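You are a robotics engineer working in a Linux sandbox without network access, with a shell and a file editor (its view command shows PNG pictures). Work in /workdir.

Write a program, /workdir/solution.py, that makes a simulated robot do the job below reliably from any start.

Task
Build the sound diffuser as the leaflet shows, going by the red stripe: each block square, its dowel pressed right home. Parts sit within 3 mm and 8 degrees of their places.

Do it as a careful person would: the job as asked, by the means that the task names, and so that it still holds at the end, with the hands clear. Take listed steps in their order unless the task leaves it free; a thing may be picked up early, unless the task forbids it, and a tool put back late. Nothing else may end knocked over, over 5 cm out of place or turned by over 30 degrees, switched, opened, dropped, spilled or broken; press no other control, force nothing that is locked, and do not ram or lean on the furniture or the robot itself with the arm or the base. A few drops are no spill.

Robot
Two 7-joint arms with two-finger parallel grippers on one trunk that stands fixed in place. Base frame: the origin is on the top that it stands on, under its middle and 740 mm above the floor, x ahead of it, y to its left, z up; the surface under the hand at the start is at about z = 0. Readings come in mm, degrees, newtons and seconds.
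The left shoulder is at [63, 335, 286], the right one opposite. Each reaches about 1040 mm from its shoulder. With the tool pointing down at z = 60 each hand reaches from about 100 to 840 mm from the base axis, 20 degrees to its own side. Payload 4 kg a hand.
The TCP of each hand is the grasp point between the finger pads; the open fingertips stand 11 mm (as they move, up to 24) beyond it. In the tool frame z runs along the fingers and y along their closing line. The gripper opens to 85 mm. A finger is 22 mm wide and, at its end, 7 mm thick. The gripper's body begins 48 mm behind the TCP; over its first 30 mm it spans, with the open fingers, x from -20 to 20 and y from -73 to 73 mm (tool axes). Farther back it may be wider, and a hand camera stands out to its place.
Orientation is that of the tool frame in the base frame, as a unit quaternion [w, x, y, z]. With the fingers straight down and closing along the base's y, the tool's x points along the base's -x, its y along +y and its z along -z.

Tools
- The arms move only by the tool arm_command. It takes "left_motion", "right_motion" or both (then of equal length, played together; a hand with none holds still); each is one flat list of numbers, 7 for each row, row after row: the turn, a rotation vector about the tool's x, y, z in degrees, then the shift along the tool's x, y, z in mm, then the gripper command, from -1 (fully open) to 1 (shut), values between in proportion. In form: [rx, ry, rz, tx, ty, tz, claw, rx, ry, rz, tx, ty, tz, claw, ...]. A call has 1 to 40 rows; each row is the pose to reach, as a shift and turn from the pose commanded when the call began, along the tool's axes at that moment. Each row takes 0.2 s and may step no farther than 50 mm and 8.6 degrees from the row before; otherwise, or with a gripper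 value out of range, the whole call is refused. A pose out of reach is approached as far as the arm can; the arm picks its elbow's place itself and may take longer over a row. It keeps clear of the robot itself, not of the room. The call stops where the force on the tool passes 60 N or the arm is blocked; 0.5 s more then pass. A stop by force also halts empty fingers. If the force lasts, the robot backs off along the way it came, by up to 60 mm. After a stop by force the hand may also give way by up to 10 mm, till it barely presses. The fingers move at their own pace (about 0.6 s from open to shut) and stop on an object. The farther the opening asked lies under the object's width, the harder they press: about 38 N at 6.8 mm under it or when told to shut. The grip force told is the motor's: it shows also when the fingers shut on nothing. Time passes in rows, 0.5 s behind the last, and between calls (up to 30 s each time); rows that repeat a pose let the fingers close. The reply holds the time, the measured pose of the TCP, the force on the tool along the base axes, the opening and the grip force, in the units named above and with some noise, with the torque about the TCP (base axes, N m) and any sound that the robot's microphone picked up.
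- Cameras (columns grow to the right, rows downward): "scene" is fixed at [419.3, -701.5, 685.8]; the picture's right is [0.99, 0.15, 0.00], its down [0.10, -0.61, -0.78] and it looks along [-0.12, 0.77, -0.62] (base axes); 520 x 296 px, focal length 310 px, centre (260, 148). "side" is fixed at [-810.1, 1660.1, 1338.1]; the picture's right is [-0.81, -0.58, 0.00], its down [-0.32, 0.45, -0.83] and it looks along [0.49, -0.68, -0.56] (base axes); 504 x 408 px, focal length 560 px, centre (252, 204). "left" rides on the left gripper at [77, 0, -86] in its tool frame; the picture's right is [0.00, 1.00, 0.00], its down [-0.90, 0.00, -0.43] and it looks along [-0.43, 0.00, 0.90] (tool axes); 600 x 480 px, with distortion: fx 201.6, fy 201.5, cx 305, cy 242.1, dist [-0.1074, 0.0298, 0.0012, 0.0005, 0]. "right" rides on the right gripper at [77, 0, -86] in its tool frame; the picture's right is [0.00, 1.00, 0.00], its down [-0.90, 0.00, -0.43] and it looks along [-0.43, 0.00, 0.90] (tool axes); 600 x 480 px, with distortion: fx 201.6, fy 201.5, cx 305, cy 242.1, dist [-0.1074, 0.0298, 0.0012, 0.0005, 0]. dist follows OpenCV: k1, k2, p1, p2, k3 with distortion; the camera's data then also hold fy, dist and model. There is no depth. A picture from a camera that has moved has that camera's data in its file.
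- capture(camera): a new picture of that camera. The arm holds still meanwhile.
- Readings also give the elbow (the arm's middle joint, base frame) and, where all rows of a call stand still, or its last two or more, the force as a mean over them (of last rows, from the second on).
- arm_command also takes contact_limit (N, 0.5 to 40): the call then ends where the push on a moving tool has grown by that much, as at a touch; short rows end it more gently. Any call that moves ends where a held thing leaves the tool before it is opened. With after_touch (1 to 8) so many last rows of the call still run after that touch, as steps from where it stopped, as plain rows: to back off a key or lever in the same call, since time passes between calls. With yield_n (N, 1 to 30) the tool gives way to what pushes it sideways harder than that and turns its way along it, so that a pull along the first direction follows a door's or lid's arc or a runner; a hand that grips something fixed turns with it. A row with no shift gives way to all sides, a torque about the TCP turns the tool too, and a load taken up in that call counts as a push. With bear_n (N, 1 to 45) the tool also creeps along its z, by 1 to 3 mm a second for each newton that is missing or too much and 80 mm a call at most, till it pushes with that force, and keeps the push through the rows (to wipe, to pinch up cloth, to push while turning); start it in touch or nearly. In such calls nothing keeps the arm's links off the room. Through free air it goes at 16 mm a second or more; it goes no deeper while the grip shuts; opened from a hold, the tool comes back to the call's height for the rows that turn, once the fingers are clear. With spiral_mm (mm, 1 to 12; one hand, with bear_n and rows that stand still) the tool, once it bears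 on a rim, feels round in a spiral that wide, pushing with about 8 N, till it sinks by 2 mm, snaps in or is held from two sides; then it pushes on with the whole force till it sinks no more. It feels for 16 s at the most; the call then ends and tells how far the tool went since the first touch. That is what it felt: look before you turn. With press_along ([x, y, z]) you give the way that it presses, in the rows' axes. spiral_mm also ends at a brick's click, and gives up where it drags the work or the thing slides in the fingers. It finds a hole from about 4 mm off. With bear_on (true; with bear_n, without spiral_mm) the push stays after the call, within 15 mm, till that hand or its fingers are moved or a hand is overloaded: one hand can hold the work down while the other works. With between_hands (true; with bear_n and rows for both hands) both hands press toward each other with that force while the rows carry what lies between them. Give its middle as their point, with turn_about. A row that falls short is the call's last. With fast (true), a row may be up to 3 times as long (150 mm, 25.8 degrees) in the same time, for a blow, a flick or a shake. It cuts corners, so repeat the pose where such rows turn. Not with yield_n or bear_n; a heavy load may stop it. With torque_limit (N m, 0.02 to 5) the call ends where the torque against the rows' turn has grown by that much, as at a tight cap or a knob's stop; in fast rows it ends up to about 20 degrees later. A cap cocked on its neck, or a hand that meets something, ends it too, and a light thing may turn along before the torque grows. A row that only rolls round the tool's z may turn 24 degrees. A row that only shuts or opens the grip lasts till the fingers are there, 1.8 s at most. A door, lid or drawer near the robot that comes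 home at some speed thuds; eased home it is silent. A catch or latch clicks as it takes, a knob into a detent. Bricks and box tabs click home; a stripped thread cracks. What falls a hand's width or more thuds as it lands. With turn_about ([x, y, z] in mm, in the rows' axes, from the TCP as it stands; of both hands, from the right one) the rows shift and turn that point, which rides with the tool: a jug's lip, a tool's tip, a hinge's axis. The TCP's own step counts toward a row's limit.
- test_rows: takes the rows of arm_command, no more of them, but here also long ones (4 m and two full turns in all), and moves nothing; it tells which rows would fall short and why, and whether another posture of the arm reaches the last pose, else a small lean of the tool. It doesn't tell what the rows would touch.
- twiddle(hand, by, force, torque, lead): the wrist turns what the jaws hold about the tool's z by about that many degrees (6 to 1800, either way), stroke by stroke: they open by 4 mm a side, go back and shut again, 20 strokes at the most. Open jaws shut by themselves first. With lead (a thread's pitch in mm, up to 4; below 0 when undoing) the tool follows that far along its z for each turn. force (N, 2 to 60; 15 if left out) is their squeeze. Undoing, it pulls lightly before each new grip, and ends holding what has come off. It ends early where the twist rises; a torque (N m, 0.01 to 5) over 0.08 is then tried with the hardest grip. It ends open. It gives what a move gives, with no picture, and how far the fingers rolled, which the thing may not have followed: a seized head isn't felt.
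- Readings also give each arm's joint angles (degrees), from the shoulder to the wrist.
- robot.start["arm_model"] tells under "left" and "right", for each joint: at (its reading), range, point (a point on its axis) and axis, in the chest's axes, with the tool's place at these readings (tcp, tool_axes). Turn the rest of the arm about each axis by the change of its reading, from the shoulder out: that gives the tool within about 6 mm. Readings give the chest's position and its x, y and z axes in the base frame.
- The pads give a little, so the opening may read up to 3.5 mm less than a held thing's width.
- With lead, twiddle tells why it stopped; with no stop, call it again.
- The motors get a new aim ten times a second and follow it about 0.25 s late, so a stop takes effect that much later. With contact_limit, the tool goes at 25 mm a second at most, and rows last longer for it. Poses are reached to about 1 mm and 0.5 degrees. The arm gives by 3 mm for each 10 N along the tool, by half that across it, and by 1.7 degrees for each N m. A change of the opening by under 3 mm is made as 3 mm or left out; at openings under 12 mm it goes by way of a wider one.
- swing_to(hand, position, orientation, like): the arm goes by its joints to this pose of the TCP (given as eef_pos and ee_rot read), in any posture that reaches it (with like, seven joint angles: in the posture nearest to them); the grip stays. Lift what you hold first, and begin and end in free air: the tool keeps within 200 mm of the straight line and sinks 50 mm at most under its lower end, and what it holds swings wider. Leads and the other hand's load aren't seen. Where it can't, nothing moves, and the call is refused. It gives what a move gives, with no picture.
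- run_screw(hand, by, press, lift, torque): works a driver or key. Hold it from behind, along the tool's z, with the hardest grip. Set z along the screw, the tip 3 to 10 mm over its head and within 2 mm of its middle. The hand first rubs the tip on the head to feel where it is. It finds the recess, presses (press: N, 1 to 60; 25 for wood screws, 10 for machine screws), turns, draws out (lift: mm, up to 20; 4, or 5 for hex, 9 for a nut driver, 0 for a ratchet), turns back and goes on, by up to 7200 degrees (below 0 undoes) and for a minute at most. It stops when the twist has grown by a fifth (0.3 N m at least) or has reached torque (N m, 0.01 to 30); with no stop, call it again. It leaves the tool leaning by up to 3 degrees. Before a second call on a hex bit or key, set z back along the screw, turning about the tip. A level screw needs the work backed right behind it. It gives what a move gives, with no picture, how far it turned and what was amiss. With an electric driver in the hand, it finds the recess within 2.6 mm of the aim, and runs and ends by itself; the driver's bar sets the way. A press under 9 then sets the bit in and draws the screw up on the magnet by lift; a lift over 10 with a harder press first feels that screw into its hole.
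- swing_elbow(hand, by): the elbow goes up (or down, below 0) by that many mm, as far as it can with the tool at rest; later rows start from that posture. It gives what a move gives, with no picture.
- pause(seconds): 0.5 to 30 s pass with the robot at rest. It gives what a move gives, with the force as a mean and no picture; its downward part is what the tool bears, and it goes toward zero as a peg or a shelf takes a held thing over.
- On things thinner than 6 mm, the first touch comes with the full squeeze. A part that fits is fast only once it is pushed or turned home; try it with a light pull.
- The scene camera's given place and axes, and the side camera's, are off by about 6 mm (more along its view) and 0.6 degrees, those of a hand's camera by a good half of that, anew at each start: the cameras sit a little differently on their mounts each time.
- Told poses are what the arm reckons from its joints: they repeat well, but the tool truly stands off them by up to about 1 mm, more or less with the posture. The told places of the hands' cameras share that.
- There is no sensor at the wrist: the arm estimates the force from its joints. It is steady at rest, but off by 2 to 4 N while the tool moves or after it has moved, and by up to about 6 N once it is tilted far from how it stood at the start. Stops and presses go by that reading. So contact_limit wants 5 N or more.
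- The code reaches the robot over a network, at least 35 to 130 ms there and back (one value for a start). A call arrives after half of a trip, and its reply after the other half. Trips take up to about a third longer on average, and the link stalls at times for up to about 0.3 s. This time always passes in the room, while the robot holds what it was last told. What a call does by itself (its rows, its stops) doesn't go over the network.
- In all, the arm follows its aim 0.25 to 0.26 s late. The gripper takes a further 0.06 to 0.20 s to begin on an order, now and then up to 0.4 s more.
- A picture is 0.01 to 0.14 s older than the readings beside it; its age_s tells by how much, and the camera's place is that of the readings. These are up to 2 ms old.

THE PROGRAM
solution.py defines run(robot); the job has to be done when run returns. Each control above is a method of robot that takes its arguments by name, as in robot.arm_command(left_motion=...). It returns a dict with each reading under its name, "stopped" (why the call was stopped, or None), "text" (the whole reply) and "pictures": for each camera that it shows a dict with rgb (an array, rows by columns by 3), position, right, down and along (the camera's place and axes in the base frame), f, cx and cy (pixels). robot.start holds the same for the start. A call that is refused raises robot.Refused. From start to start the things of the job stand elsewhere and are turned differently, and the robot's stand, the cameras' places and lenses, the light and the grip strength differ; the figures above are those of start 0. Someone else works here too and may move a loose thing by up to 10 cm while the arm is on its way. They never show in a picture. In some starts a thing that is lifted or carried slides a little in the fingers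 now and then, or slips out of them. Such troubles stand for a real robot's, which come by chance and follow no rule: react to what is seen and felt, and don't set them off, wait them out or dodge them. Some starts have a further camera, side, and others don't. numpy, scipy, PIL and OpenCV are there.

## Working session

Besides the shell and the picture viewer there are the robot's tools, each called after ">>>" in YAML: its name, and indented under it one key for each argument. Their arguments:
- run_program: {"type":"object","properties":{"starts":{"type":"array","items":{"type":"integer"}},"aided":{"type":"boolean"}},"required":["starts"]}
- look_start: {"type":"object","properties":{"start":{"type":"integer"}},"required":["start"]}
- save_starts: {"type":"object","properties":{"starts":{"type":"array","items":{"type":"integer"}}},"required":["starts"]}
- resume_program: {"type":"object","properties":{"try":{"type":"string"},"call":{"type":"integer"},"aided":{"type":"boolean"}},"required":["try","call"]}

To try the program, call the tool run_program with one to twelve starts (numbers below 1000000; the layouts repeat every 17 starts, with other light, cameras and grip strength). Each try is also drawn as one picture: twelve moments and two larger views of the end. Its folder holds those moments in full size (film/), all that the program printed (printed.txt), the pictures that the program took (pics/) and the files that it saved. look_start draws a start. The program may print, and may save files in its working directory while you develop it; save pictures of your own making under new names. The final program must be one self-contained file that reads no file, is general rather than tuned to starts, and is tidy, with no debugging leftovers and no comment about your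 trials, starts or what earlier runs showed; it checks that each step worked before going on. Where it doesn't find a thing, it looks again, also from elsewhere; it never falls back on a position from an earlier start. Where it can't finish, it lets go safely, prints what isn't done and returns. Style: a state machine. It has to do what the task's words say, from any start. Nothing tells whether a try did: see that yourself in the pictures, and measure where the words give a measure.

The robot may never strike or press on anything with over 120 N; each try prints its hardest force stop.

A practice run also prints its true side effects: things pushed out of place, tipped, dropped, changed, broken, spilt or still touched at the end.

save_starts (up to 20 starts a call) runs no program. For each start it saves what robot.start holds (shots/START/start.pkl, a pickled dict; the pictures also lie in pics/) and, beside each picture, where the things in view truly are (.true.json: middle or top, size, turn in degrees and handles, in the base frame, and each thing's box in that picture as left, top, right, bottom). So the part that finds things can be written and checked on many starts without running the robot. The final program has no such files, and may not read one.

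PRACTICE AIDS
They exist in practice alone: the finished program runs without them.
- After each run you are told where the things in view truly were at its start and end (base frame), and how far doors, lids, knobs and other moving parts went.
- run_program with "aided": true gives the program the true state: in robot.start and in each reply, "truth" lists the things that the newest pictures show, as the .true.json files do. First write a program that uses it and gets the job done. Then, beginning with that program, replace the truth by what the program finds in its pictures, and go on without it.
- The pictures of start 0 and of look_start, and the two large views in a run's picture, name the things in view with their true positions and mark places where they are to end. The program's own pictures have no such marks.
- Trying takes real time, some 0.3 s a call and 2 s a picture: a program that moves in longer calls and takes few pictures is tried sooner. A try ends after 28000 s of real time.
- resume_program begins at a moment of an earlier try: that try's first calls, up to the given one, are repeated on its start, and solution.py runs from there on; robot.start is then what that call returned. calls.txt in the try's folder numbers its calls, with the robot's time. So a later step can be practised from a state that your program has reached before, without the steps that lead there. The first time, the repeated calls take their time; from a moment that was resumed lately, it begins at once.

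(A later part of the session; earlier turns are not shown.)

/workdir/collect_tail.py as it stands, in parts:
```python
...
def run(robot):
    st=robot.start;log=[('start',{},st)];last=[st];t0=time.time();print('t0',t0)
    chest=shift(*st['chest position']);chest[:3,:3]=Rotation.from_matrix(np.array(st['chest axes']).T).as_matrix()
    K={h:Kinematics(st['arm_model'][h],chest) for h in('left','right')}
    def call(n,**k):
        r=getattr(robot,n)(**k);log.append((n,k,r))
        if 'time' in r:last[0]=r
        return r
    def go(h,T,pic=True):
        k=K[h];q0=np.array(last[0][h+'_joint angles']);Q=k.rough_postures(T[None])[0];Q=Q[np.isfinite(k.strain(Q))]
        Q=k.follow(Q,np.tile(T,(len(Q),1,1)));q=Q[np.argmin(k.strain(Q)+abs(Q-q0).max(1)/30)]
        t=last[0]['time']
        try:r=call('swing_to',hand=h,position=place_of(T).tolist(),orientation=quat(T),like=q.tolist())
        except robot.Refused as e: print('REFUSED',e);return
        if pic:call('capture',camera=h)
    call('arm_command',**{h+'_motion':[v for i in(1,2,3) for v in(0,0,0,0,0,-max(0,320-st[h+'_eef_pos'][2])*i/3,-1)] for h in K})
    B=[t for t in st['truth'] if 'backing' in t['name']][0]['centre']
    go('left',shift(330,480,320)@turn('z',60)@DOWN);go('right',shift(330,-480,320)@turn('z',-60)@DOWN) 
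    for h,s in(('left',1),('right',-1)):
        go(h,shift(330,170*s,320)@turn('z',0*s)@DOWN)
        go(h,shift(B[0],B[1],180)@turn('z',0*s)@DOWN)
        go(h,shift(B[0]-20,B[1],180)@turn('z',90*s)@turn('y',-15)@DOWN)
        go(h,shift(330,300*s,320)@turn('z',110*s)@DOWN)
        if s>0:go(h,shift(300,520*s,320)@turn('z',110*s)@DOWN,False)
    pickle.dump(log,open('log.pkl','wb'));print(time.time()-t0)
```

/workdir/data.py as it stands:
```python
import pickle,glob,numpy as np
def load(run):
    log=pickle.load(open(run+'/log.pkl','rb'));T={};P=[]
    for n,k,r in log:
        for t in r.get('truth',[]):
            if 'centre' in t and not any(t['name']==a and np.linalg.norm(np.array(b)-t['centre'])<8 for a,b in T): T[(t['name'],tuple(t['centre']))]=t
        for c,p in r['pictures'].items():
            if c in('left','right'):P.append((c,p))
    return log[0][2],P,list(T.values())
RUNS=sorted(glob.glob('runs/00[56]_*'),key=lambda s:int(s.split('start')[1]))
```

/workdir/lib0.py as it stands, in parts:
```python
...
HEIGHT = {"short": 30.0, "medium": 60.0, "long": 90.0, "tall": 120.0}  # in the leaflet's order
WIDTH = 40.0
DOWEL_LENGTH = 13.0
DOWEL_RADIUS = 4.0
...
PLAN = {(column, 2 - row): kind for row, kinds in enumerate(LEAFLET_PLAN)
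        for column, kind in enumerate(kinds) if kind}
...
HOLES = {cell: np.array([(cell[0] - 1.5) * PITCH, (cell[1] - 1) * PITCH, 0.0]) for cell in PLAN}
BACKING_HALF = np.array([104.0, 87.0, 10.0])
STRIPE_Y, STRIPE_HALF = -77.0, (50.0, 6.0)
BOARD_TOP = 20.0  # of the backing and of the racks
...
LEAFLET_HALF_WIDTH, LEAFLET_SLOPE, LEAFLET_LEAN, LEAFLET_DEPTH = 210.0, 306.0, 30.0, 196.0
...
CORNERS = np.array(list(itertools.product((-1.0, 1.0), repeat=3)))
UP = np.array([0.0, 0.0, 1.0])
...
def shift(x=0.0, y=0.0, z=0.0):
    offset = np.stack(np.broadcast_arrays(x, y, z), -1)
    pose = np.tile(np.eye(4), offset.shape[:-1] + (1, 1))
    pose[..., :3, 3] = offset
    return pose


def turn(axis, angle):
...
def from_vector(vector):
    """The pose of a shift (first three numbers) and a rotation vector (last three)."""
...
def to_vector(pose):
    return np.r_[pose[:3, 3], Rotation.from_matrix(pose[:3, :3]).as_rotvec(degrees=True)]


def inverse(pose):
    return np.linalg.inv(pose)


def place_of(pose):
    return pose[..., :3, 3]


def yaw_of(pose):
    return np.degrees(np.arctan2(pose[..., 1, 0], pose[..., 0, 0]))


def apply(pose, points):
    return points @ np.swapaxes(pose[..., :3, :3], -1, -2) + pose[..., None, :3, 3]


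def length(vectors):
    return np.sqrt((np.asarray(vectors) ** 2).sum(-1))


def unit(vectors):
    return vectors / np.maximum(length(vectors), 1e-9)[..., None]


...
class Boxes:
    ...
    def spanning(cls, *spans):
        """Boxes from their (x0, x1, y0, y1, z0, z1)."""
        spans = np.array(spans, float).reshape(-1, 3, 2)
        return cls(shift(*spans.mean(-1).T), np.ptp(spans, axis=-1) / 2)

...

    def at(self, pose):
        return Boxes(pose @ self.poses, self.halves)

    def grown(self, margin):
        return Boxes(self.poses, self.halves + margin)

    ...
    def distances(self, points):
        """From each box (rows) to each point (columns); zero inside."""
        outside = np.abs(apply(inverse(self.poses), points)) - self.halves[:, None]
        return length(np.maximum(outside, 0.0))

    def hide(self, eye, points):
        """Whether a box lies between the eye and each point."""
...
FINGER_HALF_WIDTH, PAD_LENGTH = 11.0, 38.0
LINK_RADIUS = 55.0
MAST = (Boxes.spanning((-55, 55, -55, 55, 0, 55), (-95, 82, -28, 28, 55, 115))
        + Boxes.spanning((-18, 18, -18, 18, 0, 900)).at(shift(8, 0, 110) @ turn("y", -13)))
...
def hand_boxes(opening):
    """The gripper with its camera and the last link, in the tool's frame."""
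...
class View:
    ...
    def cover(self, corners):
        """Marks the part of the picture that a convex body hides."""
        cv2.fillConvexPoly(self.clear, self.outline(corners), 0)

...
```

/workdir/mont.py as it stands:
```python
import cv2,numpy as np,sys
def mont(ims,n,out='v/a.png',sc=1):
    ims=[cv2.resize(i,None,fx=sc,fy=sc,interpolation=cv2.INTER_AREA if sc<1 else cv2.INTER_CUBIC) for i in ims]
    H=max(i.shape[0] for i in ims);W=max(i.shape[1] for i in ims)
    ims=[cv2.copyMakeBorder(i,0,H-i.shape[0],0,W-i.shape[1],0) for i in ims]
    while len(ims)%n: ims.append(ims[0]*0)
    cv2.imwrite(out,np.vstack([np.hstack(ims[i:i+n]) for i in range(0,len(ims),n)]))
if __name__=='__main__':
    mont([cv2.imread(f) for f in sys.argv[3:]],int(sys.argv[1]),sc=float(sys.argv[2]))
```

View /workdir/v/a.png

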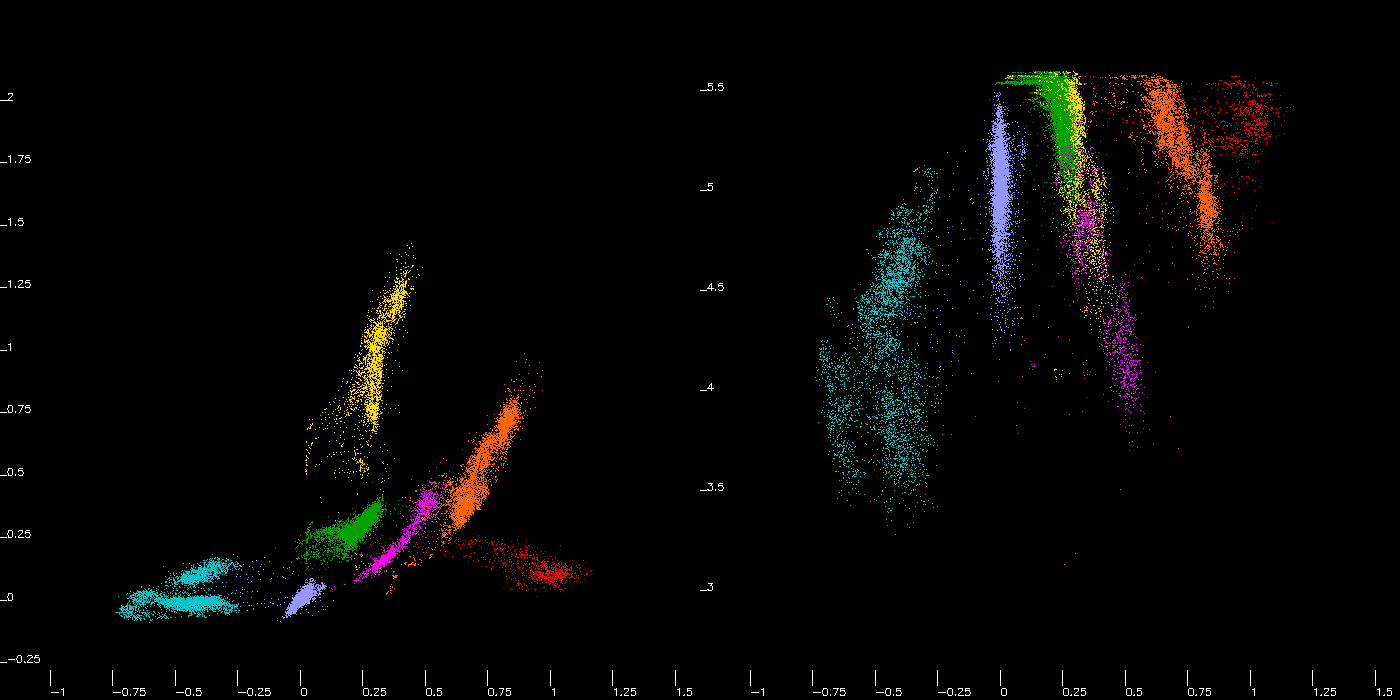

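View /workdir/v/b.png

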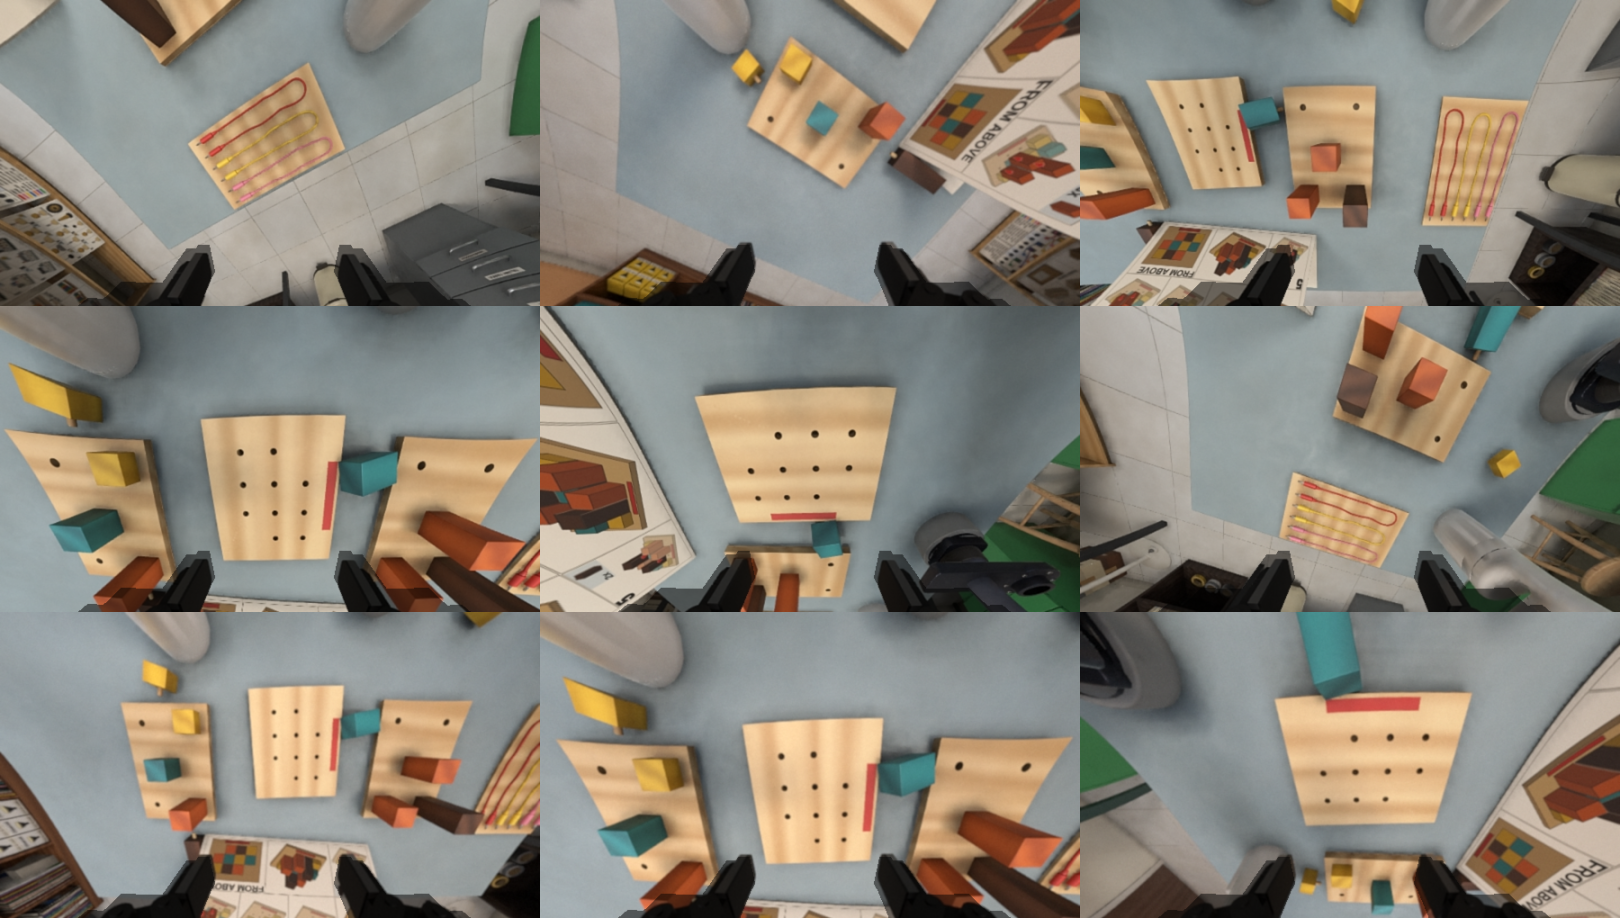

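```bash
cd /workdir; cat > src/d_view.py <<'E'
# ---------------------------------------------------------------------------------- pictures

NOMINAL_MOUNT = shift(77, 0, -86) @ turn("y", -25.57) @ turn("z", 90)  # the camera on the tool
HIDDEN, OTHER, PALE, WOOD, RED, YELLOW, TEAL, ORANGE, BROWN = range(9)
COLOUR = {"short": YELLOW, "medium": TEAL, "long": ORANGE, "tall": BROWN}


def classify(rgb):
    """A colour label for each pixel, by the ratios between its channels."""
    red, green, blue = np.moveaxis(np.log(rgb + 4), -1, 0)
    warm, yellow = red - green, green - blue
    rules = [(RED, warm - yellow > 0.5),
             (TEAL, (warm < -0.16) & (yellow < 0.3)),
             (YELLOW, (yellow > 0.42) & (yellow > warm + 0.27) & (warm > -0.1)),
             (ORANGE, (warm + 0.3 * red > 2.0) & (warm > yellow - 0.15)
              & ((warm > yellow + 0.05) | (warm > 0.6))),
             (BROWN, (warm > 0.17) & (warm > yellow + 0.03) & (red < 5.3)),
             (WOOD, (yellow > 0.17) & (warm + yellow > 0.3)),
             (PALE, green > 3.8)]
    return np.select([rule for _, rule in rules], [label for label, _ in rules],
                     OTHER).astype(np.uint8)


def sample(image, pixels):
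    """The image's values at fractional pixels."""
    flat = pixels.reshape(-1, pixels.shape[-2], 2).astype(np.float32)
    parts = [cv2.remap(image, flat[i:i + 30000], None, cv2.INTER_LINEAR,
                       borderMode=cv2.BORDER_REPLICATE) for i in range(0, len(flat), 30000)]
    return np.concatenate(parts).reshape(pixels.shape[:-1] + image.shape[2:])


@dataclass
class Mount:
    """How far a hand's camera truly sits from where it is told to be."""
    error: np.ndarray = field(default_factory=lambda: np.eye(4))
    calibrated: bool = False


class View:
    """One picture of a hand's camera."""

    def __init__(self, picture, mount, opening):
        self.mount, self.lens = mount, picture
        self.told_pose = shift(*picture["position"])
        axes = np.array([picture["right"], picture["down"], picture["along"]]).T
        self.told_pose[:3, :3] = Rotation.from_matrix(axes).as_matrix()
        self.tool = self.told_pose @ inverse(NOMINAL_MOUNT)
        self.rgb = cv2.GaussianBlur(np.asarray(picture["rgb"], np.float32), (0, 0), 0.7)
        self.size = np.array(self.rgb.shape[1::-1])
        self.labels = classify(self.rgb)
        fingers = self.covered_by(hand_boxes(opening)[:FINGER_BOXES].at(self.tool))
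        self.labels[fingers] = HIDDEN
        self.labels[[0, -1]] = self.labels[:, [0, -1]] = HIDDEN

    @property
    def pose(self):
        return self.told_pose @ self.mount.error

    @property
    def eye(self):
        return place_of(self.pose)

    def project(self, points, pose=None):
        """Pixels (column, row) of points; those behind the camera fall far outside the picture."""
        pose, lens = self.pose if pose is None else pose, self.lens
        local = (points - place_of(pose)) @ pose[:3, :3]
        depth = np.maximum(local[..., 2], 0.35 * np.hypot(local[..., 0], local[..., 1]) + 1e-6)
        x, y = local[..., 0] / depth, local[..., 1] / depth
        k1, k2, p1, p2, k3 = lens.get("dist", np.zeros(5))
        rr = x * x + y * y
        radial = 1 + rr * (k1 + rr * (k2 + rr * k3))
        column = (x * radial + 2 * p1 * x * y + p2 * (rr + 2 * x * x)) * lens["f"]
        row = (y * radial + 2 * p2 * x * y + p1 * (rr + 2 * y * y)) * lens.get("fy", lens["f"])
        return np.stack([column + lens["cx"] - 0.5, row + lens["cy"] - 0.5], -1)

    def covered_by(self, boxes):
        """The pixels that the boxes cover."""
        mask = np.zeros(self.rgb.shape[:2], np.uint8)
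        for corners in np.rint(self.project(boxes.corners())).astype(np.int32):
            cv2.fillConvexPoly(mask, cv2.convexHull(corners), 1)
        return mask > 0

    def label_at(self, points, labels=None):
        pixels = np.clip(np.rint(self.project(points)), 0, self.size - 1).astype(int)
        return (self.labels if labels is None else labels)[pixels[..., 1], pixels[..., 0]]

    def shows(self, points, screens):
        """Whether each point is in the picture, clear of the fingers and of the given boxes."""
        toward_eye = points + 2.0 * unit(self.eye - points)
        return (self.label_at(points) != HIDDEN) & ~screens.hide(self.eye, toward_eye)


# ---------------------------------------------------------------------------------- edges

@dataclass
class Edges:
    """Short pieces of a body's edges: middle, half extent, and the normals of the two faces."""
    points: np.ndarray
    extents: np.ndarray
    faces: np.ndarray

    @classmethod
    def of_lines(cls, lines, spacing):
        """From (start, end, normal, other normal) for each straight edge."""
        rows = []
        for start, end, *faces in np.array(lines, float):
            inset = 3.0 * unit(end - start)
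            count = max(int(length(end - start) / spacing), 1)
            half = (end - start - 2 * inset) / (2 * count)
            rows += [(start + inset + (2 * i + 1) * half, half, faces) for i in range(count)]
        return cls(*map(np.array, zip(*rows)))

    @classmethod
    def of_outline(cls, corners, normal, spacing):
        return cls.of_lines([(a, b, normal, -normal)
                             for a, b in zip(corners, np.roll(corners, 1, 0))], spacing)

    @classmethod
    def of_box(cls, half, spacing):
        return cls.of_lines([(CORNERS[a] * half, CORNERS[b] * half, *faces)
                             for a, b, faces in zip(*BOX_EDGES.T, BOX_EDGE_FACES)], spacing)

    def __add__(self, other):
        return Edges(np.r_[self.points, other.points], np.r_[self.extents, other.extents],
                     np.r_[self.faces, other.faces])

    def __getitem__(self, chosen):
        return Edges(self.points[chosen], self.extents[chosen], self.faces[chosen])

    def at(self, pose):
        rot = pose[:3, :3].T
        return Edges(apply(pose, self.points), self.extents @ rot, self.faces @ rot)


def box_edges():
    """A box's edges as pairs of corners, with the faces to the left and right of each."""
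    pairs, faces = [], []
    for a, b in itertools.combinations(range(8), 2):
        shared = CORNERS[a] == CORNERS[b]
        if shared.sum() == 2:
            left, right = np.diag(CORNERS[a])[shared]
            forward = np.cross(left, right) @ (CORNERS[b] - CORNERS[a]) > 0
            pairs.append((a, b) if forward else (b, a))
            faces.append((left, right))
    return np.array(pairs), np.array(faces)


BOX_EDGES, BOX_EDGE_FACES = box_edges()


def rectangle(x0, x1, y0, y1):
    return np.array([(x0, y0, 0), (x1, y0, 0), (x1, y1, 0), (x0, y1, 0)], float)


@dataclass
class Marks:
    """Points of a body as found in a view; each counts along one direction of the picture."""
    view: View
    points: np.ndarray
    pixels: np.ndarray
    directions: np.ndarray

    def __len__(self):
        return len(self.points)

    def misses(self, pose, camera=None):
        seen_at = self.view.project(apply(pose, self.points), camera)
        return ((seen_at - self.pixels) * self.directions).sum(1)


def find_edges(view, edges, pose, screens, reach):
    """Looks for the visible edges within so many pixels of where the pose puts them."""
    placed = edges.at(pose)
    facing = (placed.faces * unit(view.eye - placed.points)[:, None]).sum(-1)
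    sliver = ((facing > 0.01) & (facing < 0.1)).any(1)
    ends = view.project(placed.points[:, None] + [[-1], [1]] * placed.extents[:, None])
    along = (ends[:, 1] - ends[:, 0]) / 2
    keep = ((facing.max(1) > 0.1) & ~sliver & (length(along) > 0.5)
            & view.shows(placed.points, screens))
    pixels, along = view.project(placed.points[keep]), along[keep]
    across = unit(along[:, ::-1] * [1, -1])
    if not keep.any():
        return Marks(view, edges.points[keep], pixels, across)
    steps = np.arange(-reach - 0.75, reach + 0.8, 0.25)
    lines = pixels[:, None] + np.linspace(-0.8, 0.8, 5)[:, None] * along[:, None]
    profile = sample(view.rgb, lines[:, :, None] + steps[:, None] * across[:, None, None]).mean(1)
    slope, steps = length(profile[:, 4:] - profile[:, :-4]), steps[2:-2]
    slope = ndimage.gaussian_filter1d(slope, 1.2, axis=1, mode="nearest")
    before, peak, after, steps = slope[:, :-2], slope[:, 1:-1], slope[:, 2:], steps[1:-1]
    merit = np.where((peak >= before) & (peak > after), peak * np.exp(-(steps / reach) ** 2), 0)
    best = np.arange(len(merit)), merit.argmax(1)
    bend = np.minimum(before[best] - 2 * peak[best] + after[best], -1e-6)
    offset = steps[best[1]] + 0.125 * (before[best] - after[best]) / bend
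    found = merit[best] > 2.5
    trust = np.minimum(merit[best] / 10, 1.0)
    return Marks(view, edges.points[keep][found], (pixels + offset[:, None] * across)[found],
                 (trust[:, None] * across)[found])


def fit_pose(marks, pose, leeway, expected=None):
    """The pose that best explains the marks; leeway is how far each of its six numbers may go."""
    expected = pose if expected is None else expected
    change = to_vector(inverse(expected) @ pose)
    marks = [m for m in marks if len(m)]
    for _ in range(6 if marks else 0):
        poses = expected @ from_vector(change + np.r_[np.zeros((1, 6)), 0.01 * np.eye(6)])
        misses = np.concatenate([((m.view.project(apply(poses, m.points)) - m.pixels)
                                  * m.directions).sum(-1) for m in marks], 1)
        slopes = (misses[1:] - misses[0]) / 0.01
        weights = 1 / (0.5 ** 2 + misses[0] ** 2)
        prior = 1 / np.square(leeway)
        change -= np.linalg.solve((slopes * weights) @ slopes.T + np.diag(prior),
                                  (slopes * weights) @ misses[0] + prior * change)
    return expected @ from_vector(change)


# ---------------------------------------------------------------------------------- the table

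CELL = 4.0
MAP_X, MAP_Y = np.arange(-60, 740, CELL), np.arange(-820, 820, CELL)
MAP_POINTS = np.stack(np.meshgrid(MAP_X, MAP_Y, [0.0], indexing="ij"), -1)[:, :, 0]


def map_cells(points):
    cells = np.rint((points[..., :2] - [MAP_X[0], MAP_Y[0]]) / CELL).astype(int)
    return tuple(np.moveaxis(np.clip(cells, 0, np.array(MAP_POINTS.shape[:2]) - 1), -1, 0))


class Overhead:
    """Several views laid onto level planes over the table."""

    def __init__(self, views):
        self.views, self.planes = views, {}

    def labels(self, height):
        if height not in self.planes:
            points = MAP_POINTS + height * UP
            self.planes[height] = np.array([view.label_at(points) for view in self.views])
        return self.planes[height]

    def share(self, height, colours):
        """For each cell, the share of the views that show one of the colours there."""
        labels = self.labels(height)
        seen = (labels != HIDDEN).sum(0) + 0.3
        return (np.isin(labels, colours).sum(0) / seen).astype(np.float32)

    def match(self, pattern, yaws):
        """The best place for a pattern of (points at one height, colours, weight), and its score."""
        border = 80
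        layers = [(points, np.pad(cv2.blur(self.share(points[0, 2], colours), (2, 2)), border)
                   * np.float32(weight / len(points))) for points, colours, weight in pattern]
        best = -1.0, None
        for yaw in yaws:
            score = np.zeros(MAP_POINTS.shape[:2], np.float32)
            for points, layer in layers:
                for i, j, _ in np.rint(apply(turn("z", yaw), points) / CELL + 0.5).astype(int) + border:
                    score += layer[i:i + len(MAP_X), j:j + len(MAP_Y)]
            if score.max() > best[0]:
                best = score.max(), shift(*MAP_POINTS.reshape(-1, 3)[score.argmax()]) @ turn("z", yaw)
        return best[1], best[0] / sum(weight for *_, weight in pattern)


def grid(xs, ys, z=0.0):
    return np.array(list(itertools.product(xs, ys, [z])), float)


E
cat > src/e_things.py <<'E'
# ---------------------------------------------------------------------------------- the leaflet

SHEET = turn("x", 90 - LEAFLET_LEAN)  # the printed face in the leaflet's frame, y up its slope
PRINT = (OTHER, WOOD, RED, YELLOW, TEAL, ORANGE, BROWN)
# For some heights up the sheet: where it is blank, and where its pictures are.
SHEET_PATTERN = {45: ((-206, -106, 48, 57, 196, 204), (-170, -140, -65, -35, -5, 70, 110, 150, 181)),
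                 75: ((-200, -120, -100, 52, 57, 196, 204), (-165, -140, -60, -25, 10, 70, 110, 181)),
                 112: ((-180, -120, -90, 30, 55, 196, 204), (-28, -8, 70, 100, 150, 181)),
                 152: ((-180, -120, -60, 0, 60, 110, 190), ()),
                 195: ((-204, -101, 110), (-175, -150, -125, 150, 170))}


def leaflet_boxes(pose):
    """The sheet, its foot and its strut."""
    side = LEAFLET_HALF_WIDTH
    return (Boxes.spanning((-side, side, 0, LEAFLET_SLOPE, -6, 0)).at(SHEET)
            + Boxes.spanning((-side, side, 2, LEAFLET_DEPTH, 0, 5),
                             (-side + 40, side - 40, 80, LEAFLET_DEPTH - 10, 0, 130))).at(pose)


def leaflet_pattern():
    pattern = []
    for height, (blank, printed) in SHEET_PATTERN.items():
        for xs, colours in ((blank, (PALE,)), (printed, PRINT)):
            if xs:
                pattern.append((apply(SHEET, grid(xs, [height])).round(3), colours, len(xs)))
    return pattern


def find_leaflet(overhead):
    pose, score = overhead.match(leaflet_pattern(), np.arange(-150, -29, 2))
    if score < 0.62:
        return None
    side = LEAFLET_HALF_WIDTH
    edges = (Edges.of_outline(rectangle(-side, side, 7, LEAFLET_SLOPE), UP, 20)
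             + Edges.of_outline(rectangle(64, 188, 19, 122), UP, 8)).at(SHEET)
    for reach in (5, 3):
        marks = [find_edges(view, edges, pose, Boxes(), reach) for view in overhead.views]
        pose = fit_pose(marks, pose, (8, 8, 0.01, 0.01, 0.01, 2))
    return pose


# ---------------------------------------------------------------------------------- the blocks

@dataclass(eq=False)
class Block:
    """A block's frame lies in the middle of its body; the dowel points along -z."""
    kind: str
    pose: np.ndarray
    views: list = field(default_factory=list)

    @property
    def half(self):
        return np.array([WIDTH, WIDTH, HEIGHT[self.kind]]) / 2

    @property
    def body(self):
        return Boxes(self.pose[None], self.half[None])

    @property
    def boxes(self):
        r, foot = DOWEL_RADIUS, -self.half[2]
        return self.body + Boxes.spanning((-r, r, -r, r, foot - DOWEL_LENGTH, foot)).at(self.pose)


def bodies(blocks):
    return sum((block.body for block in blocks), Boxes())


class Silhouette:
    """Rates poses of a block by how much of its colour, and how little else, they cover in a view."""

    def __init__(self, view, block, screens, labels=None):
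        self.view, self.half = view, block.half
        labels = view.labels if labels is None else labels
        around = place_of(block.pose) + CORNERS * (block.half[2] + 25)
        pixels = view.project(around)
        self.origin = np.clip(pixels.min(0), 0, view.size - 2).astype(int)
        end = np.clip(pixels.max(0), self.origin + 2, view.size).astype(int)
        worth = np.where(labels >= YELLOW, -0.3, -1.0)
        for i in range(len(screens.poses)):
            if screens[i:i + 1].hide(view.eye, place_of(block.pose) + CORNERS * 10).any():
                worth[view.covered_by(screens[i:i + 1])] = 0.0
        worth[labels == HIDDEN] = 0.0
        worth[labels == COLOUR[block.kind]] = 1.0
        worth = worth[self.origin[1]:end[1], self.origin[0]:end[0]].astype(np.float32)
        self.running_sum = np.cumsum(cv2.GaussianBlur(worth, (0, 0), 1.0), 1)
        toward = unit(view.eye - place_of(block.pose))
        a = unit(np.cross(toward, [0.6, 0.8, 0.01]))
        patch = view.project(place_of(block.pose) + np.array([0 * a, a, np.cross(toward, a)]))
        usual_area = (WIDTH + 2 * HEIGHT[block.kind]) * WIDTH / 2
        self.scale = 1 / max(abs(np.linalg.det(patch[1:] - patch[0])) * usual_area, 1.0)

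    def rate(self, poses):
        """For each pose the worth of the pixels in its outline, and their number (both scaled)."""
        corners = self.view.project(apply(poses, CORNERS * self.half)) - self.origin
        eye = ((self.view.eye - place_of(poses))[:, None] @ poses[:, :3, :3])[:, 0]
        facing = (np.einsum("efk,nk->nef", BOX_EDGE_FACES, eye)
                  > np.abs(BOX_EDGE_FACES) @ self.half)
        sense = facing[..., 1] * 1.0 - facing[..., 0]
        pose, edge = np.nonzero(sense)
        start = corners[pose, BOX_EDGES[edge, 0]].astype(np.float32)
        run = corners[pose, BOX_EDGES[edge, 1]].astype(np.float32) - start
        rise = sense[pose, edge] * run[:, 1] * self.scale
        steps = (np.arange(10, dtype=np.float32)[:, None] + 0.5) / 10
        sums = sample(self.running_sum, (start - np.float32([0.5, 0]))[:, None] + steps * run[:, None])
        return (np.bincount(pose, sums.mean(1) * rise, len(poses)),
                np.bincount(pose, (start[:, 0] + run[:, 0] / 2) * rise, len(poses)))


def climb(rate, poses, spread, rounds, rng, tries=24):
    """Random hill climbing from several poses at once, keeping fewer of them as it goes."""
    for left in range(rounds, 0, -1):
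        steps = rng.normal(size=(len(poses), tries, 6)) * spread
        steps *= rng.random((len(poses), tries, 6)) < 0.6
        steps[:, 0] = 0
        trials = poses[:, None] @ from_vector(steps)
        scores = rate(trials.reshape(-1, 4, 4)).reshape(len(poses), tries)
        order = np.argsort(-scores.max(1))[:max(int(0.75 * len(poses)), 6)]
        poses = trials[order, scores.argmax(1)[order]]
        spread = np.multiply(spread, 0.15 ** (1 / rounds))
    return poses


def resting_height(poses, half):
    return poses[..., 2, 3] - np.abs(poses[..., 2, :3]) @ half


def search_block(block, views, labels, screens, rng):
    """Finds the pose of a block whose place is roughly known; tells how well it fits."""
    silhouettes = [Silhouette(view, block, screens, image) for view, image in zip(views, labels)]

    def rate(poses):
        sunk = np.maximum(-2 - resting_height(poses, block.half), 0)
        return np.mean([s.rate(poses)[0] for s in silhouettes], 0) - 0.02 * sunk

    starts = [turn("z", yaw) for yaw in range(0, 90, 22)]
    starts += [turn("z", yaw) @ turn("x", 90) for yaw in range(0, 180, 15)]
    starts += [turn("z", yaw) @ turn("x", 42) @ turn("z", roll)
               for yaw in range(0, 360, 30) for roll in (0, 45)]
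    poses = shift(*place_of(block.pose)) @ np.array(starts)
    best = climb(rate, poses, (6, 6, 7, 10, 10, 14), 12, rng)[0]
    if block.kind == "short":
        others = [best @ turn("x", 90), best @ turn("y", 90)]
    else:
        others = [best @ turn("z", 30), best @ turn("z", -30)]
    block.pose = climb(rate, np.array(2 * [best, *others]), (2, 2, 2, 4, 4, 6), 10, rng)[0]
    worth, area = np.sum([s.rate(block.pose[None]) for s in silhouettes], 0)[:, 0]
    return worth / max(area, 1e-6)


def refine_block(block, screens, leeway=(4, 4, 4, 6, 6, 6)):
    edges, expected = Edges.of_box(block.half, 7), block.pose
    for reach in (3.0, 2.0, 1.5):
        marks = [find_edges(view, edges, block.pose, screens, reach) for view in block.views]
        block.pose = fit_pose(marks, block.pose, leeway, expected)


def dowel_evidence(block, pose, screens):
    """Above zero where the views show a dowel as the pose has it, below zero where they show none."""
    axis = apply(pose, np.outer(-block.half[2] - np.array([2.0, 5.0, 8.0, 11.0]), UP))
    screens = screens + block.body.grown(1.0)
    evidence = 0.0
    for view in block.views:
        aside = 2.3 * DOWEL_RADIUS * unit(np.cross(pose[:3, 2], view.eye - axis))
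        points = np.array([axis, axis + aside, axis - aside])
        seen = view.shows(points.reshape(-1, 3), screens).reshape(3, -1).all(0)
        middle, left, right = np.log(sample(view.rgb, view.project(points)) + 10)
        contrast = np.minimum(length(middle - left), length(middle - right))
        labels = view.label_at(points)
        on_block = (labels[1:] == COLOUR[block.kind]).all(0)
        on_wood = (labels[1:] == WOOD).any(0)
        wooden = on_block | np.isin(labels[0], (WOOD, YELLOW))
        vote = np.clip(np.where(wooden, contrast, 0) / 0.13 - 1, -1, 1)
        weight = np.where(on_block, 1.0, np.where(on_wood, 0.1, 0.5))
        evidence += (vote * weight * seen).mean() * min(350 / length(view.eye - axis[0]), 2.0) ** 2
    return evidence


def orient_block(block, screens):
    """Turns the block's frame so that the dowel is at its foot; tells how sure that is."""
    flipped = block.pose @ turn("x", 180)
    lead = dowel_evidence(block, block.pose, screens) - dowel_evidence(block, flipped, screens)
    if lead < 0:
        block.pose = flipped
    return abs(lead)


def colour_share(view, block, screens):
    """How much of the block's outline shows its colour; None where the view hardly shows it."""
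    inner = apply(block.pose, grid((-1, 0, 1), (-1, 0, 1))[:, None] + [[0, 0, -1], [0, 0, 0], [0, 0, 1]]
                  ).reshape(-1, 3)
    inner = apply(block.pose, apply(inverse(block.pose), inner) * (block.half - 5))
    seen = view.shows(inner, screens) & (inner[:, 2] > BOARD_TOP - 5)
    if seen.sum() < 8:
        return None
    return np.mean(view.label_at(inner[seen]) == COLOUR[block.kind])


def find_blocks(views, wanted, fixtures, known, rng):
    """Finds up to so many blocks of each kind, apart from the known ones and the fixtures."""
    voxels = MAP_POINTS[::2, ::2, None] + np.arange(12.0, 170.0, 2 * CELL)[:, None] * UP
    flat = voxels.reshape(-1, 3)
    labels = [np.where(view.covered_by(bodies(known).grown(1.0)) & (view.labels >= YELLOW),
                       HIDDEN, view.labels) if known else view.labels for view in views]
    seen = np.array([view.label_at(flat) for view in views])
    valid = (seen != HIDDEN).sum(0) - 0.6 * (seen >= YELLOW).sum(0)
    found = []
    for kind, count in wanted.items():
        hits = (seen == COLOUR[kind]).sum(0)
        near = np.flatnonzero(hits >= 2)
        screened = sum(fixtures.hide(view.eye, flat[near]) & (row[near] != HIDDEN)
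                       & (row[near] < YELLOW) for view, row in zip(views, seen))
        votes = np.zeros(len(flat))
        votes[near] = hits[near] / (valid[near] + 0.6 * hits[near] - screened + 0.7)
        taken = (fixtures.grown(8) + bodies(known).grown(10)).distances(flat[near]).min(0) == 0
        votes[near[taken]] = 0
        candidates = []
        for _ in range(count + 3 if count else 0):
            smooth = ndimage.gaussian_filter(votes.reshape(voxels.shape[:3]) ** 2, 1.3).ravel()
            good = sum(fit > 0.7 for fit, _ in candidates)
            if smooth.max() < 0.15 or good >= count:
                break
            seed = flat[smooth.argmax()]
            block = Block(kind, shift(*seed))
            chosen = [i for i in np.argsort([length(view.eye - seed) for view in views])
                      if views[i].shows(seed[None], fixtures)[0]][:6]
            block.views = [views[i] for i in chosen]
            votes[near[length(flat[near] - seed) < 25]] = 0
            if len(chosen) < 2:
                continue
            fit = search_block(block, block.views, [views[i].labels for i in chosen], fixtures, rng)
            others = fixtures + bodies(known + [other for _, other in candidates])
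            if fit > 0.45 and others.distances(place_of(block.pose)[None]).min() > 10:
                candidates.append((fit, block))
                votes[near[block.body.distances(flat[near])[0] < 14]] = 0
            block.fit = fit
        found += [block for _, block in sorted(candidates, key=lambda c: -c[0])[:count]]
    return found


# ---------------------------------------------------------------------------------- the backing

def seat(backing, cell):
    """The pose of the block that belongs in a cell, when it is right home."""
    return backing @ shift(*HOLES[cell]) @ shift(z=HEIGHT[PLAN[cell]] / 2)


def seated_blocks(backing, cells):
    return [Block(PLAN[cell], seat(backing, cell)) for cell in cells]


def find_backing(overhead, filled):
    """The backing's rough pose, by its stripe, its rim and the blocks that are in it."""
    x, y, _ = BACKING_HALF - 7
    rim = np.r_[grid((-x, x), np.linspace(-y, y, 7), BOARD_TOP),
                grid(np.linspace(-x, x, 7), [y], BOARD_TOP),
                grid((-80, -60, 60, 80), [STRIPE_Y], BOARD_TOP)]
    around = np.r_[grid((-x - 22, x + 22), np.linspace(-y, y, 5), BOARD_TOP),
                   grid(np.linspace(-x, x, 5), (-y - 22, y + 22), BOARD_TOP)]
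    pattern = [(grid(np.linspace(-44, 44, 9), [STRIPE_Y], BOARD_TOP), (RED,), 1.0),
               (rim, (WOOD,), 1.0), (around, (PALE,), 0.3)]
    for cell, hole in HOLES.items():
        rise, colour = (HEIGHT[PLAN[cell]], COLOUR[PLAN[cell]]) if cell in filled else (0, WOOD)
        pattern.append((hole + grid((-14, 14), (-14, 14), BOARD_TOP + rise), (colour,),
                        0.25 if cell in filled else 0.03))
    pose, score = overhead.match(pattern, np.arange(0, 360, 3))
    return pose @ shift(z=BOARD_TOP) if score > 0.5 else None


def find_holes(view, pose, cells, screens, reach):
    """The middles of the backing's open holes, within so many mm of where the pose puts them."""
    steps = np.arange(-reach - 7, reach + 7.1, 0.5)
    patch = grid(steps, steps).reshape(len(steps), len(steps), 3)
    points, pixels = [], []
    for hole in (HOLES[cell] for cell in cells):
        rim = apply(pose, hole + rectangle(-6, 6, -6, 6))
        if not view.shows(rim, screens).all() or unit(view.eye - rim[0])[2] < 0.55:
            continue
        light = sample(view.rgb, view.project(apply(pose, hole + patch)))[..., 0]
        dark = 1 - light / max(np.percentile(light, 65), 1.0)
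        spot = cv2.GaussianBlur(dark, (0, 0), 4) - cv2.GaussianBlur(dark, (0, 0), 10)
        middle = patch.reshape(-1, 3)[np.argmax(spot * (length(patch) <= reach))]
        radius = length(patch - middle)
        ring = dark[(radius > 7.5) & (radius < 9)]
        depth = dark[radius < 2].mean() - np.median(ring)
        if depth < 0.25 or np.ptp(ring) > 0.6 * depth:
            continue
        weight = np.clip((dark - np.median(ring)) / depth - 0.25, 0, 0.35) * (radius < 7.5)
        middle = (patch * weight[..., None]).sum((0, 1)) / weight.sum()
        points += [hole, hole]
        pixels += 2 * [view.project(apply(pose, (hole + middle)[None]))[0]]
    return Marks(view, np.reshape(points, (-1, 3)), np.reshape(pixels, (-1, 2)),
                 np.tile(1.5 * np.eye(2), (len(points) // 2, 1)))


def backing_marks(view, pose, filled, screens, reach):
    """The holes and the edges of the backing and of its blocks, as found in a view."""
    (x, y, _), (a, b) = BACKING_HALF, STRIPE_HALF
    edges = (Edges.of_outline(rectangle(-x, x, -y, y), UP, 20)
             + Edges.of_outline(rectangle(-a, a, STRIPE_Y - b, STRIPE_Y + b), UP, 20))
    for block in seated_blocks(np.eye(4), filled):
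        top = Edges.of_box(block.half, 18)
        edges += top[top.points[:, 2] > block.half[2] - 1].at(block.pose)
    screens = screens + bodies(seated_blocks(pose, filled))
    pixels = reach * view.lens["f"] / length(view.eye - place_of(pose))
    return [find_holes(view, pose, [cell for cell in PLAN if cell not in filled], screens, reach),
            find_edges(view, edges, pose, screens, max(pixels, 1.5))]


def refine_backing(views, pose, filled, screens):
    """The backing's exact pose from one that is a few mm off; None if the views disagree."""
    expected = pose
    for reach in (8.0, 4.0, 2.0):
        marks = [m for view in views for m in backing_marks(view, pose, filled, screens, reach)]
        pose = fit_pose(marks, pose, (10, 10, 0.3, 0.001, 0.001, 5), expected)
    close = np.concatenate([np.abs(m.misses(pose)) < 0.8 for m in marks])
    return pose if close.sum() >= 20 and close.mean() > 0.6 else None


def calibrate(views, backing, screens):
    """Finds how a hand's camera sits from its views of the empty backing; gives the backing's pose."""
    mount = views[0].mount

    def unpack(numbers):
        return from_vector(numbers[:6]), backing @ shift(*numbers[6:9]) @ turn("z", numbers[9])

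    def misses(numbers):
        error, pose = unpack(numbers)
        seen = [m.misses(pose, m.view.told_pose @ error) / 0.6 for m in marks]
        height = (pose[2, 3] - BOARD_TOP) / 0.8
        return np.concatenate(seen + [numbers[:6] / (3, 3, 3, 0.35, 0.35, 0.35), [height]])

    numbers, pose = np.zeros(10), backing
    for reach in (14.0, 5.0):
        marks = [find_holes(view, pose, PLAN, screens, reach) for view in views]
        marks = [m for m in marks if len(m) >= 8]
        if len(marks) < 3:
            mount.error = np.eye(4)
            return None
        numbers = least_squares(misses, numbers, loss="soft_l1", f_scale=2.0).x
        mount.error, pose = unpack(numbers)
    mount.calibrated = max(np.median(np.abs(m.misses(pose))) for m in marks) < 0.9
    mount.debug = [(len(m)//2, round(float(np.median(np.abs(m.misses(pose)))),2)) for m in marks]
    if not mount.calibrated:
        mount.error = np.eye(4)
        return None
    return pose


E
python3 - <<'E'
import re
p='/workdir/src/b_geometry.py';s=open(p).read()
s=s.replace('''    def at(self, pose):
        return Boxes(pose''','''    def __getitem__(self, chosen):
        return Boxes(self.poses[chosen], self.halves[chosen])

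    def at(self, pose):
        return Boxes(pose''');open(p,'w').write(s)
p='/workdir/src/c_arm.py';s=open(p).read()
s=s.replace('LINK_RADIUS = 55.0\n','FINGER_BOXES = 9  # so many of the hand\'s boxes make up its fingers and palm\nLINK_RADIUS = 55.0\n');open(p,'w').write(s)
E
cat > t_vis.py <<'E'
import os;os.system('cat src/[a-e]_*.py > lib0.py')
from lib0 import *
from data import *
from mont import mont
import time,sys
np.set_printoptions(precision=1,suppress=True,linewidth=200)
COLS=Boxes.spanning((14,106,284,376,0,340),(14,106,-376,-284,0,340))
def draw(v,blocks,boxes=None,sc=2):
    im=cv2.resize(v.lens['rgb'][...,::-1],None,fx=sc,fy=sc,interpolation=cv2.INTER_CUBIC)
    B=sum((b.boxes for b in blocks),boxes or Boxes())
    for c in B.corners():
        for a,b in BOX_EDGES:
            u=(v.project(np.linspace(c[a],c[b],8))+.5)*sc-.5
            if abs(u).max()<3000: cv2.polylines(im,[np.rint(u*16).astype(np.int32)],False,(255,0,0),1,cv2.LINE_AA,4)
    return im
if __name__=='__main__':
  out={}
  for run in RUNS:
    if len(sys.argv)>1 and run.split('start')[1] not in sys.argv[1:]: continue
    st,P,T=load(run);M={h:Mount() for h in('left','right')};t0=time.time()
    V=[View(p,M[c],85) for c,p in P];O=Overhead(V);b=find_backing(O,[])
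    tb=[t for t in T if 'backing' in t['name']][0];tl=[t for t in T if 'leaflet' in t['name']][0]
    s=f"== {run[5:]} rough {place_of(b)-tb['centre']} {(yaw_of(b)-tb['yaw']+180)%360-180:.1f}"
    for h in M:
        p=calibrate([v for v in V if v.mount is M[h]],b,Boxes())
        s+=f" {h[0]} {None if p is None else place_of(p)-tb['centre']-[0,0,10]} {max(d[1] for d in M[h].debug)}/{len(M[h].debug)}"
    t1=time.time();O=Overhead(V);l=find_leaflet(O);t2=time.time()
    s+=f" leaf {place_of(l@shift(0,99,133))-tl['centre']} {yaw_of(l)-tl['yaw']:.1f}"
    fx=leaflet_boxes(l)+MAST+COLS
    B=find_blocks(V,dict(short=3,medium=2,long=3,tall=2),fx,[],np.random.default_rng(0));t3=time.time()
    print(s,len(B),np.diff([t0,t1,t2,t3]))
    for k in B:
        sc=fx+bodies([o for o in B if o is not k]);refine_block(k,sc);e=orient_block(k,sc)
        c=place_of(k.pose@shift(z=-6.5));t=min([t for t in T if t['name']==k.kind+' block'],key=lambda t:length(c-t['centre']))
        tilt=np.degrees(np.arccos(k.pose[2,2]));dy=(yaw_of(k.pose)-t['yaw']+45)%90-45 if t['tilt']==0 else 0
        if length(c-t['centre'])>2.5 or abs(tilt-t['tilt'])>2.5 or abs(dy)>2 or e<1 or k.fit<.7: print('   ',k.kind,t['centre'],c-t['centre'],f"tilt {tilt:.1f}/{t['tilt']} dyaw {dy:.1f} fit {k.fit:.2f} dowel {e:.1f} n {len(k.views)}")
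    out[run]=(st['arm_model'],p,l,[(k.kind,k.pose) for k in B],T)
  if len(sys.argv)>1: mont([draw(v,B,fx)[:640] for v in V[2:]],3,sc=.5)
  else: pickle.dump(out,open('layouts.pkl','wb'))
E
python3 t_vis.py
```

```text
== 005_start1 rough [ 4. -1. 10.] 1.0 l [-0.4 -0.1  0.2] 0.1/4 r [ 1.9 -1.2 -0.7] 0.17/6 leaf [ 0.8 -2.4 -0. ] 0.1 10 [0.9 0.5 4.1]
    short [57.0, 112.0, 22.0] [-0.2  0.1 -0.8] tilt 0.8/0 dyaw -1.4 fit 0.66 dowel 1.0 n 6
    medium [290.0, -380.0, 44.0] [ 0.5 -1.3 -1.2] tilt 0.6/0 dyaw 0.7 fit 0.66 dowel 2.7 n 6
    long [375.0, -330.0, 59.0] [ 1.3 -2.1 -1.8] tilt 0.4/0 dyaw -1.0 fit 0.72 dowel 2.7 n 6
    long [289.0, 123.0, 59.0] [-0.1  0.1 -0.3] tilt 0.4/0 dyaw -0.2 fit 0.63 dowel 2.2 n 6
    tall [379.0, 165.0, 74.0] [-0.7 -0.2 -0.4] tilt 0.1/0 dyaw 0.2 fit 0.62 dowel 2.2 n 6
    tall [497.0, -417.0, 20.0] [ 1.4 -2.4 -1.4] tilt 90.5/90 dyaw 0.0 fit 0.59 dowel 2.0 n 6
== 005_start2 rough [-4. -3. 10.] -1.0 l [-0.7 -0.2  0.2] 0.11/4 r [-1.6 -1.4  0.2] 0.25/5 leaf [-2.3  0.3 -0. ] -0.1 10 [0.8 0.4 2.5]
    short [208.0, -248.0, 20.0] [-2.2 -1.5 -0.9] tilt 90.6/90 dyaw 0.0 fit 0.81 dowel 1.5 n 6
    medium [290.0, -380.0, 44.0] [-1.4 -0.6 -0.2] tilt 0.7/0 dyaw -0.4 fit 0.60 dowel 1.9 n 6
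    long [461.0, -304.0, 40.0] [-1.2 -1.  -0.5] tilt 48.1/48 dyaw 0.0 fit 0.65 dowel 0.7 n 6
    tall [375.0, -430.0, 74.0] [-1.1 -0.3 -0.7] tilt 0.0/0 dyaw 1.9 fit 0.59 dowel 4.5 n 4
== 006_start3 rough [ 2.  0. 10.] -0.0 l [ 0.4 -0.2 -0.1] 0.08/4 r [ 0.4  0.5 -1.3] 0.4/5 leaf [-0.4  0.4 -0. ] 0.2 10 [1.1 0.4 2.6]
    short [209.0, -344.0, 29.0] [ 0.8  0.  -2.8] tilt 0.8/0 dyaw -1.3 fit 0.86 dowel 3.4 n 6
    short [139.0, 190.0, 20.0] [ 0.9  0.4 -1.1] tilt 88.9/90 dyaw 0.0 fit 0.66 dowel 1.1 n 4
    short [90.0, -453.0, 22.0] [-0.5  0.  -1.9] tilt 1.6/0 dyaw -1.4 fit 0.66 dowel 0.7 n 3
    medium [299.0, -384.0, 44.0] [ 1.1 -0.  -2.2] tilt 0.5/0 dyaw -0.9 fit 0.64 dowel 3.4 n 6
    long [290.0, 120.0, 59.0] [ 0.6 -0.  -1.2] tilt 0.7/0 dyaw -0.5 fit 0.62 dowel 2.2 n 6
    tall [492.0, 246.0, 20.0] [ 0.6  0.1 -1.2] tilt 90.0/90 dyaw 0.0 fit 0.66 dowel 1.0 n 6
    tall [389.0, -424.0, 74.0] [ 1.5  1.  -1.6] tilt 0.5/0 dyaw 0.9 fit 0.64 dowel 3.1 n 6
== 006_start4 rough [ 6. -3. 10.] -0.0 l [ 0.4  0.6 -0. ] 0.12/4 r [ 0.3 -0.5  0.3] 0.37/4 leaf [-1.3  0.4 -0.1] -0.0 10 [0.8 0.4 3.5]
    short [94.0, 221.0, 22.0] [-1.3  1.1 -0.4] tilt 1.9/0 dyaw 0.0 fit 0.71 dowel 0.8 n 3
    short [158.0, -385.0, 21.0] [ 0.2  0.5 -0.7] tilt 30.4/31 dyaw 0.0 fit 0.57 dowel 0.4 n 6
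    medium [205.0, 120.0, 44.0] [-0.4  0.6 -0.4] tilt 1.0/0 dyaw 2.0 fit 0.77 dowel 2.6 n 6
    medium [289.0, -331.0, 44.0] [-0.2 -0.2 -0.8] tilt 0.8/0 dyaw -0.3 fit 0.67 dowel 3.0 n 6
    long [477.0, 198.0, 20.0] [0.  1.5 0.1] tilt 89.8/90 dyaw 0.0 fit 0.60 dowel 2.8 n 6
    tall [291.0, 335.0, 25.0] [0.  6.8 4.6] tilt 82.3/84 dyaw 0.0 fit 0.64 dowel 0.7 n 5
== 006_start5 rough [ 2. -1. 10.] 1.0 l [ 2.5  0.7 -0.2] 0.38/6 r [0.1 0.5 0.2] 0.06/4 leaf [ 0.8  1.3 -0. ] -0.2 10 [0.8 0.3 3.3]
    short [93.0, -112.0, 22.0] [ 0.5 -0.9  2. ] tilt 4.6/0 dyaw -0.1 fit 0.83 dowel 1.1 n 3
    short [85.0, 475.0, 22.0] [-0.9  1.1 -0.7] tilt 3.3/0 dyaw -0.3 fit 0.65 dowel 0.4 n 3
    medium [310.0, -83.0, 44.0] [ 0.4  0.3 -0.2] tilt 0.4/0 dyaw 1.0 fit 0.68 dowel 3.9 n 6
    long [290.0, 420.0, 59.0] [ 0.7  1.9 -1.9] tilt 0.5/0 dyaw 0.5 fit 0.81 dowel 5.0 n 6
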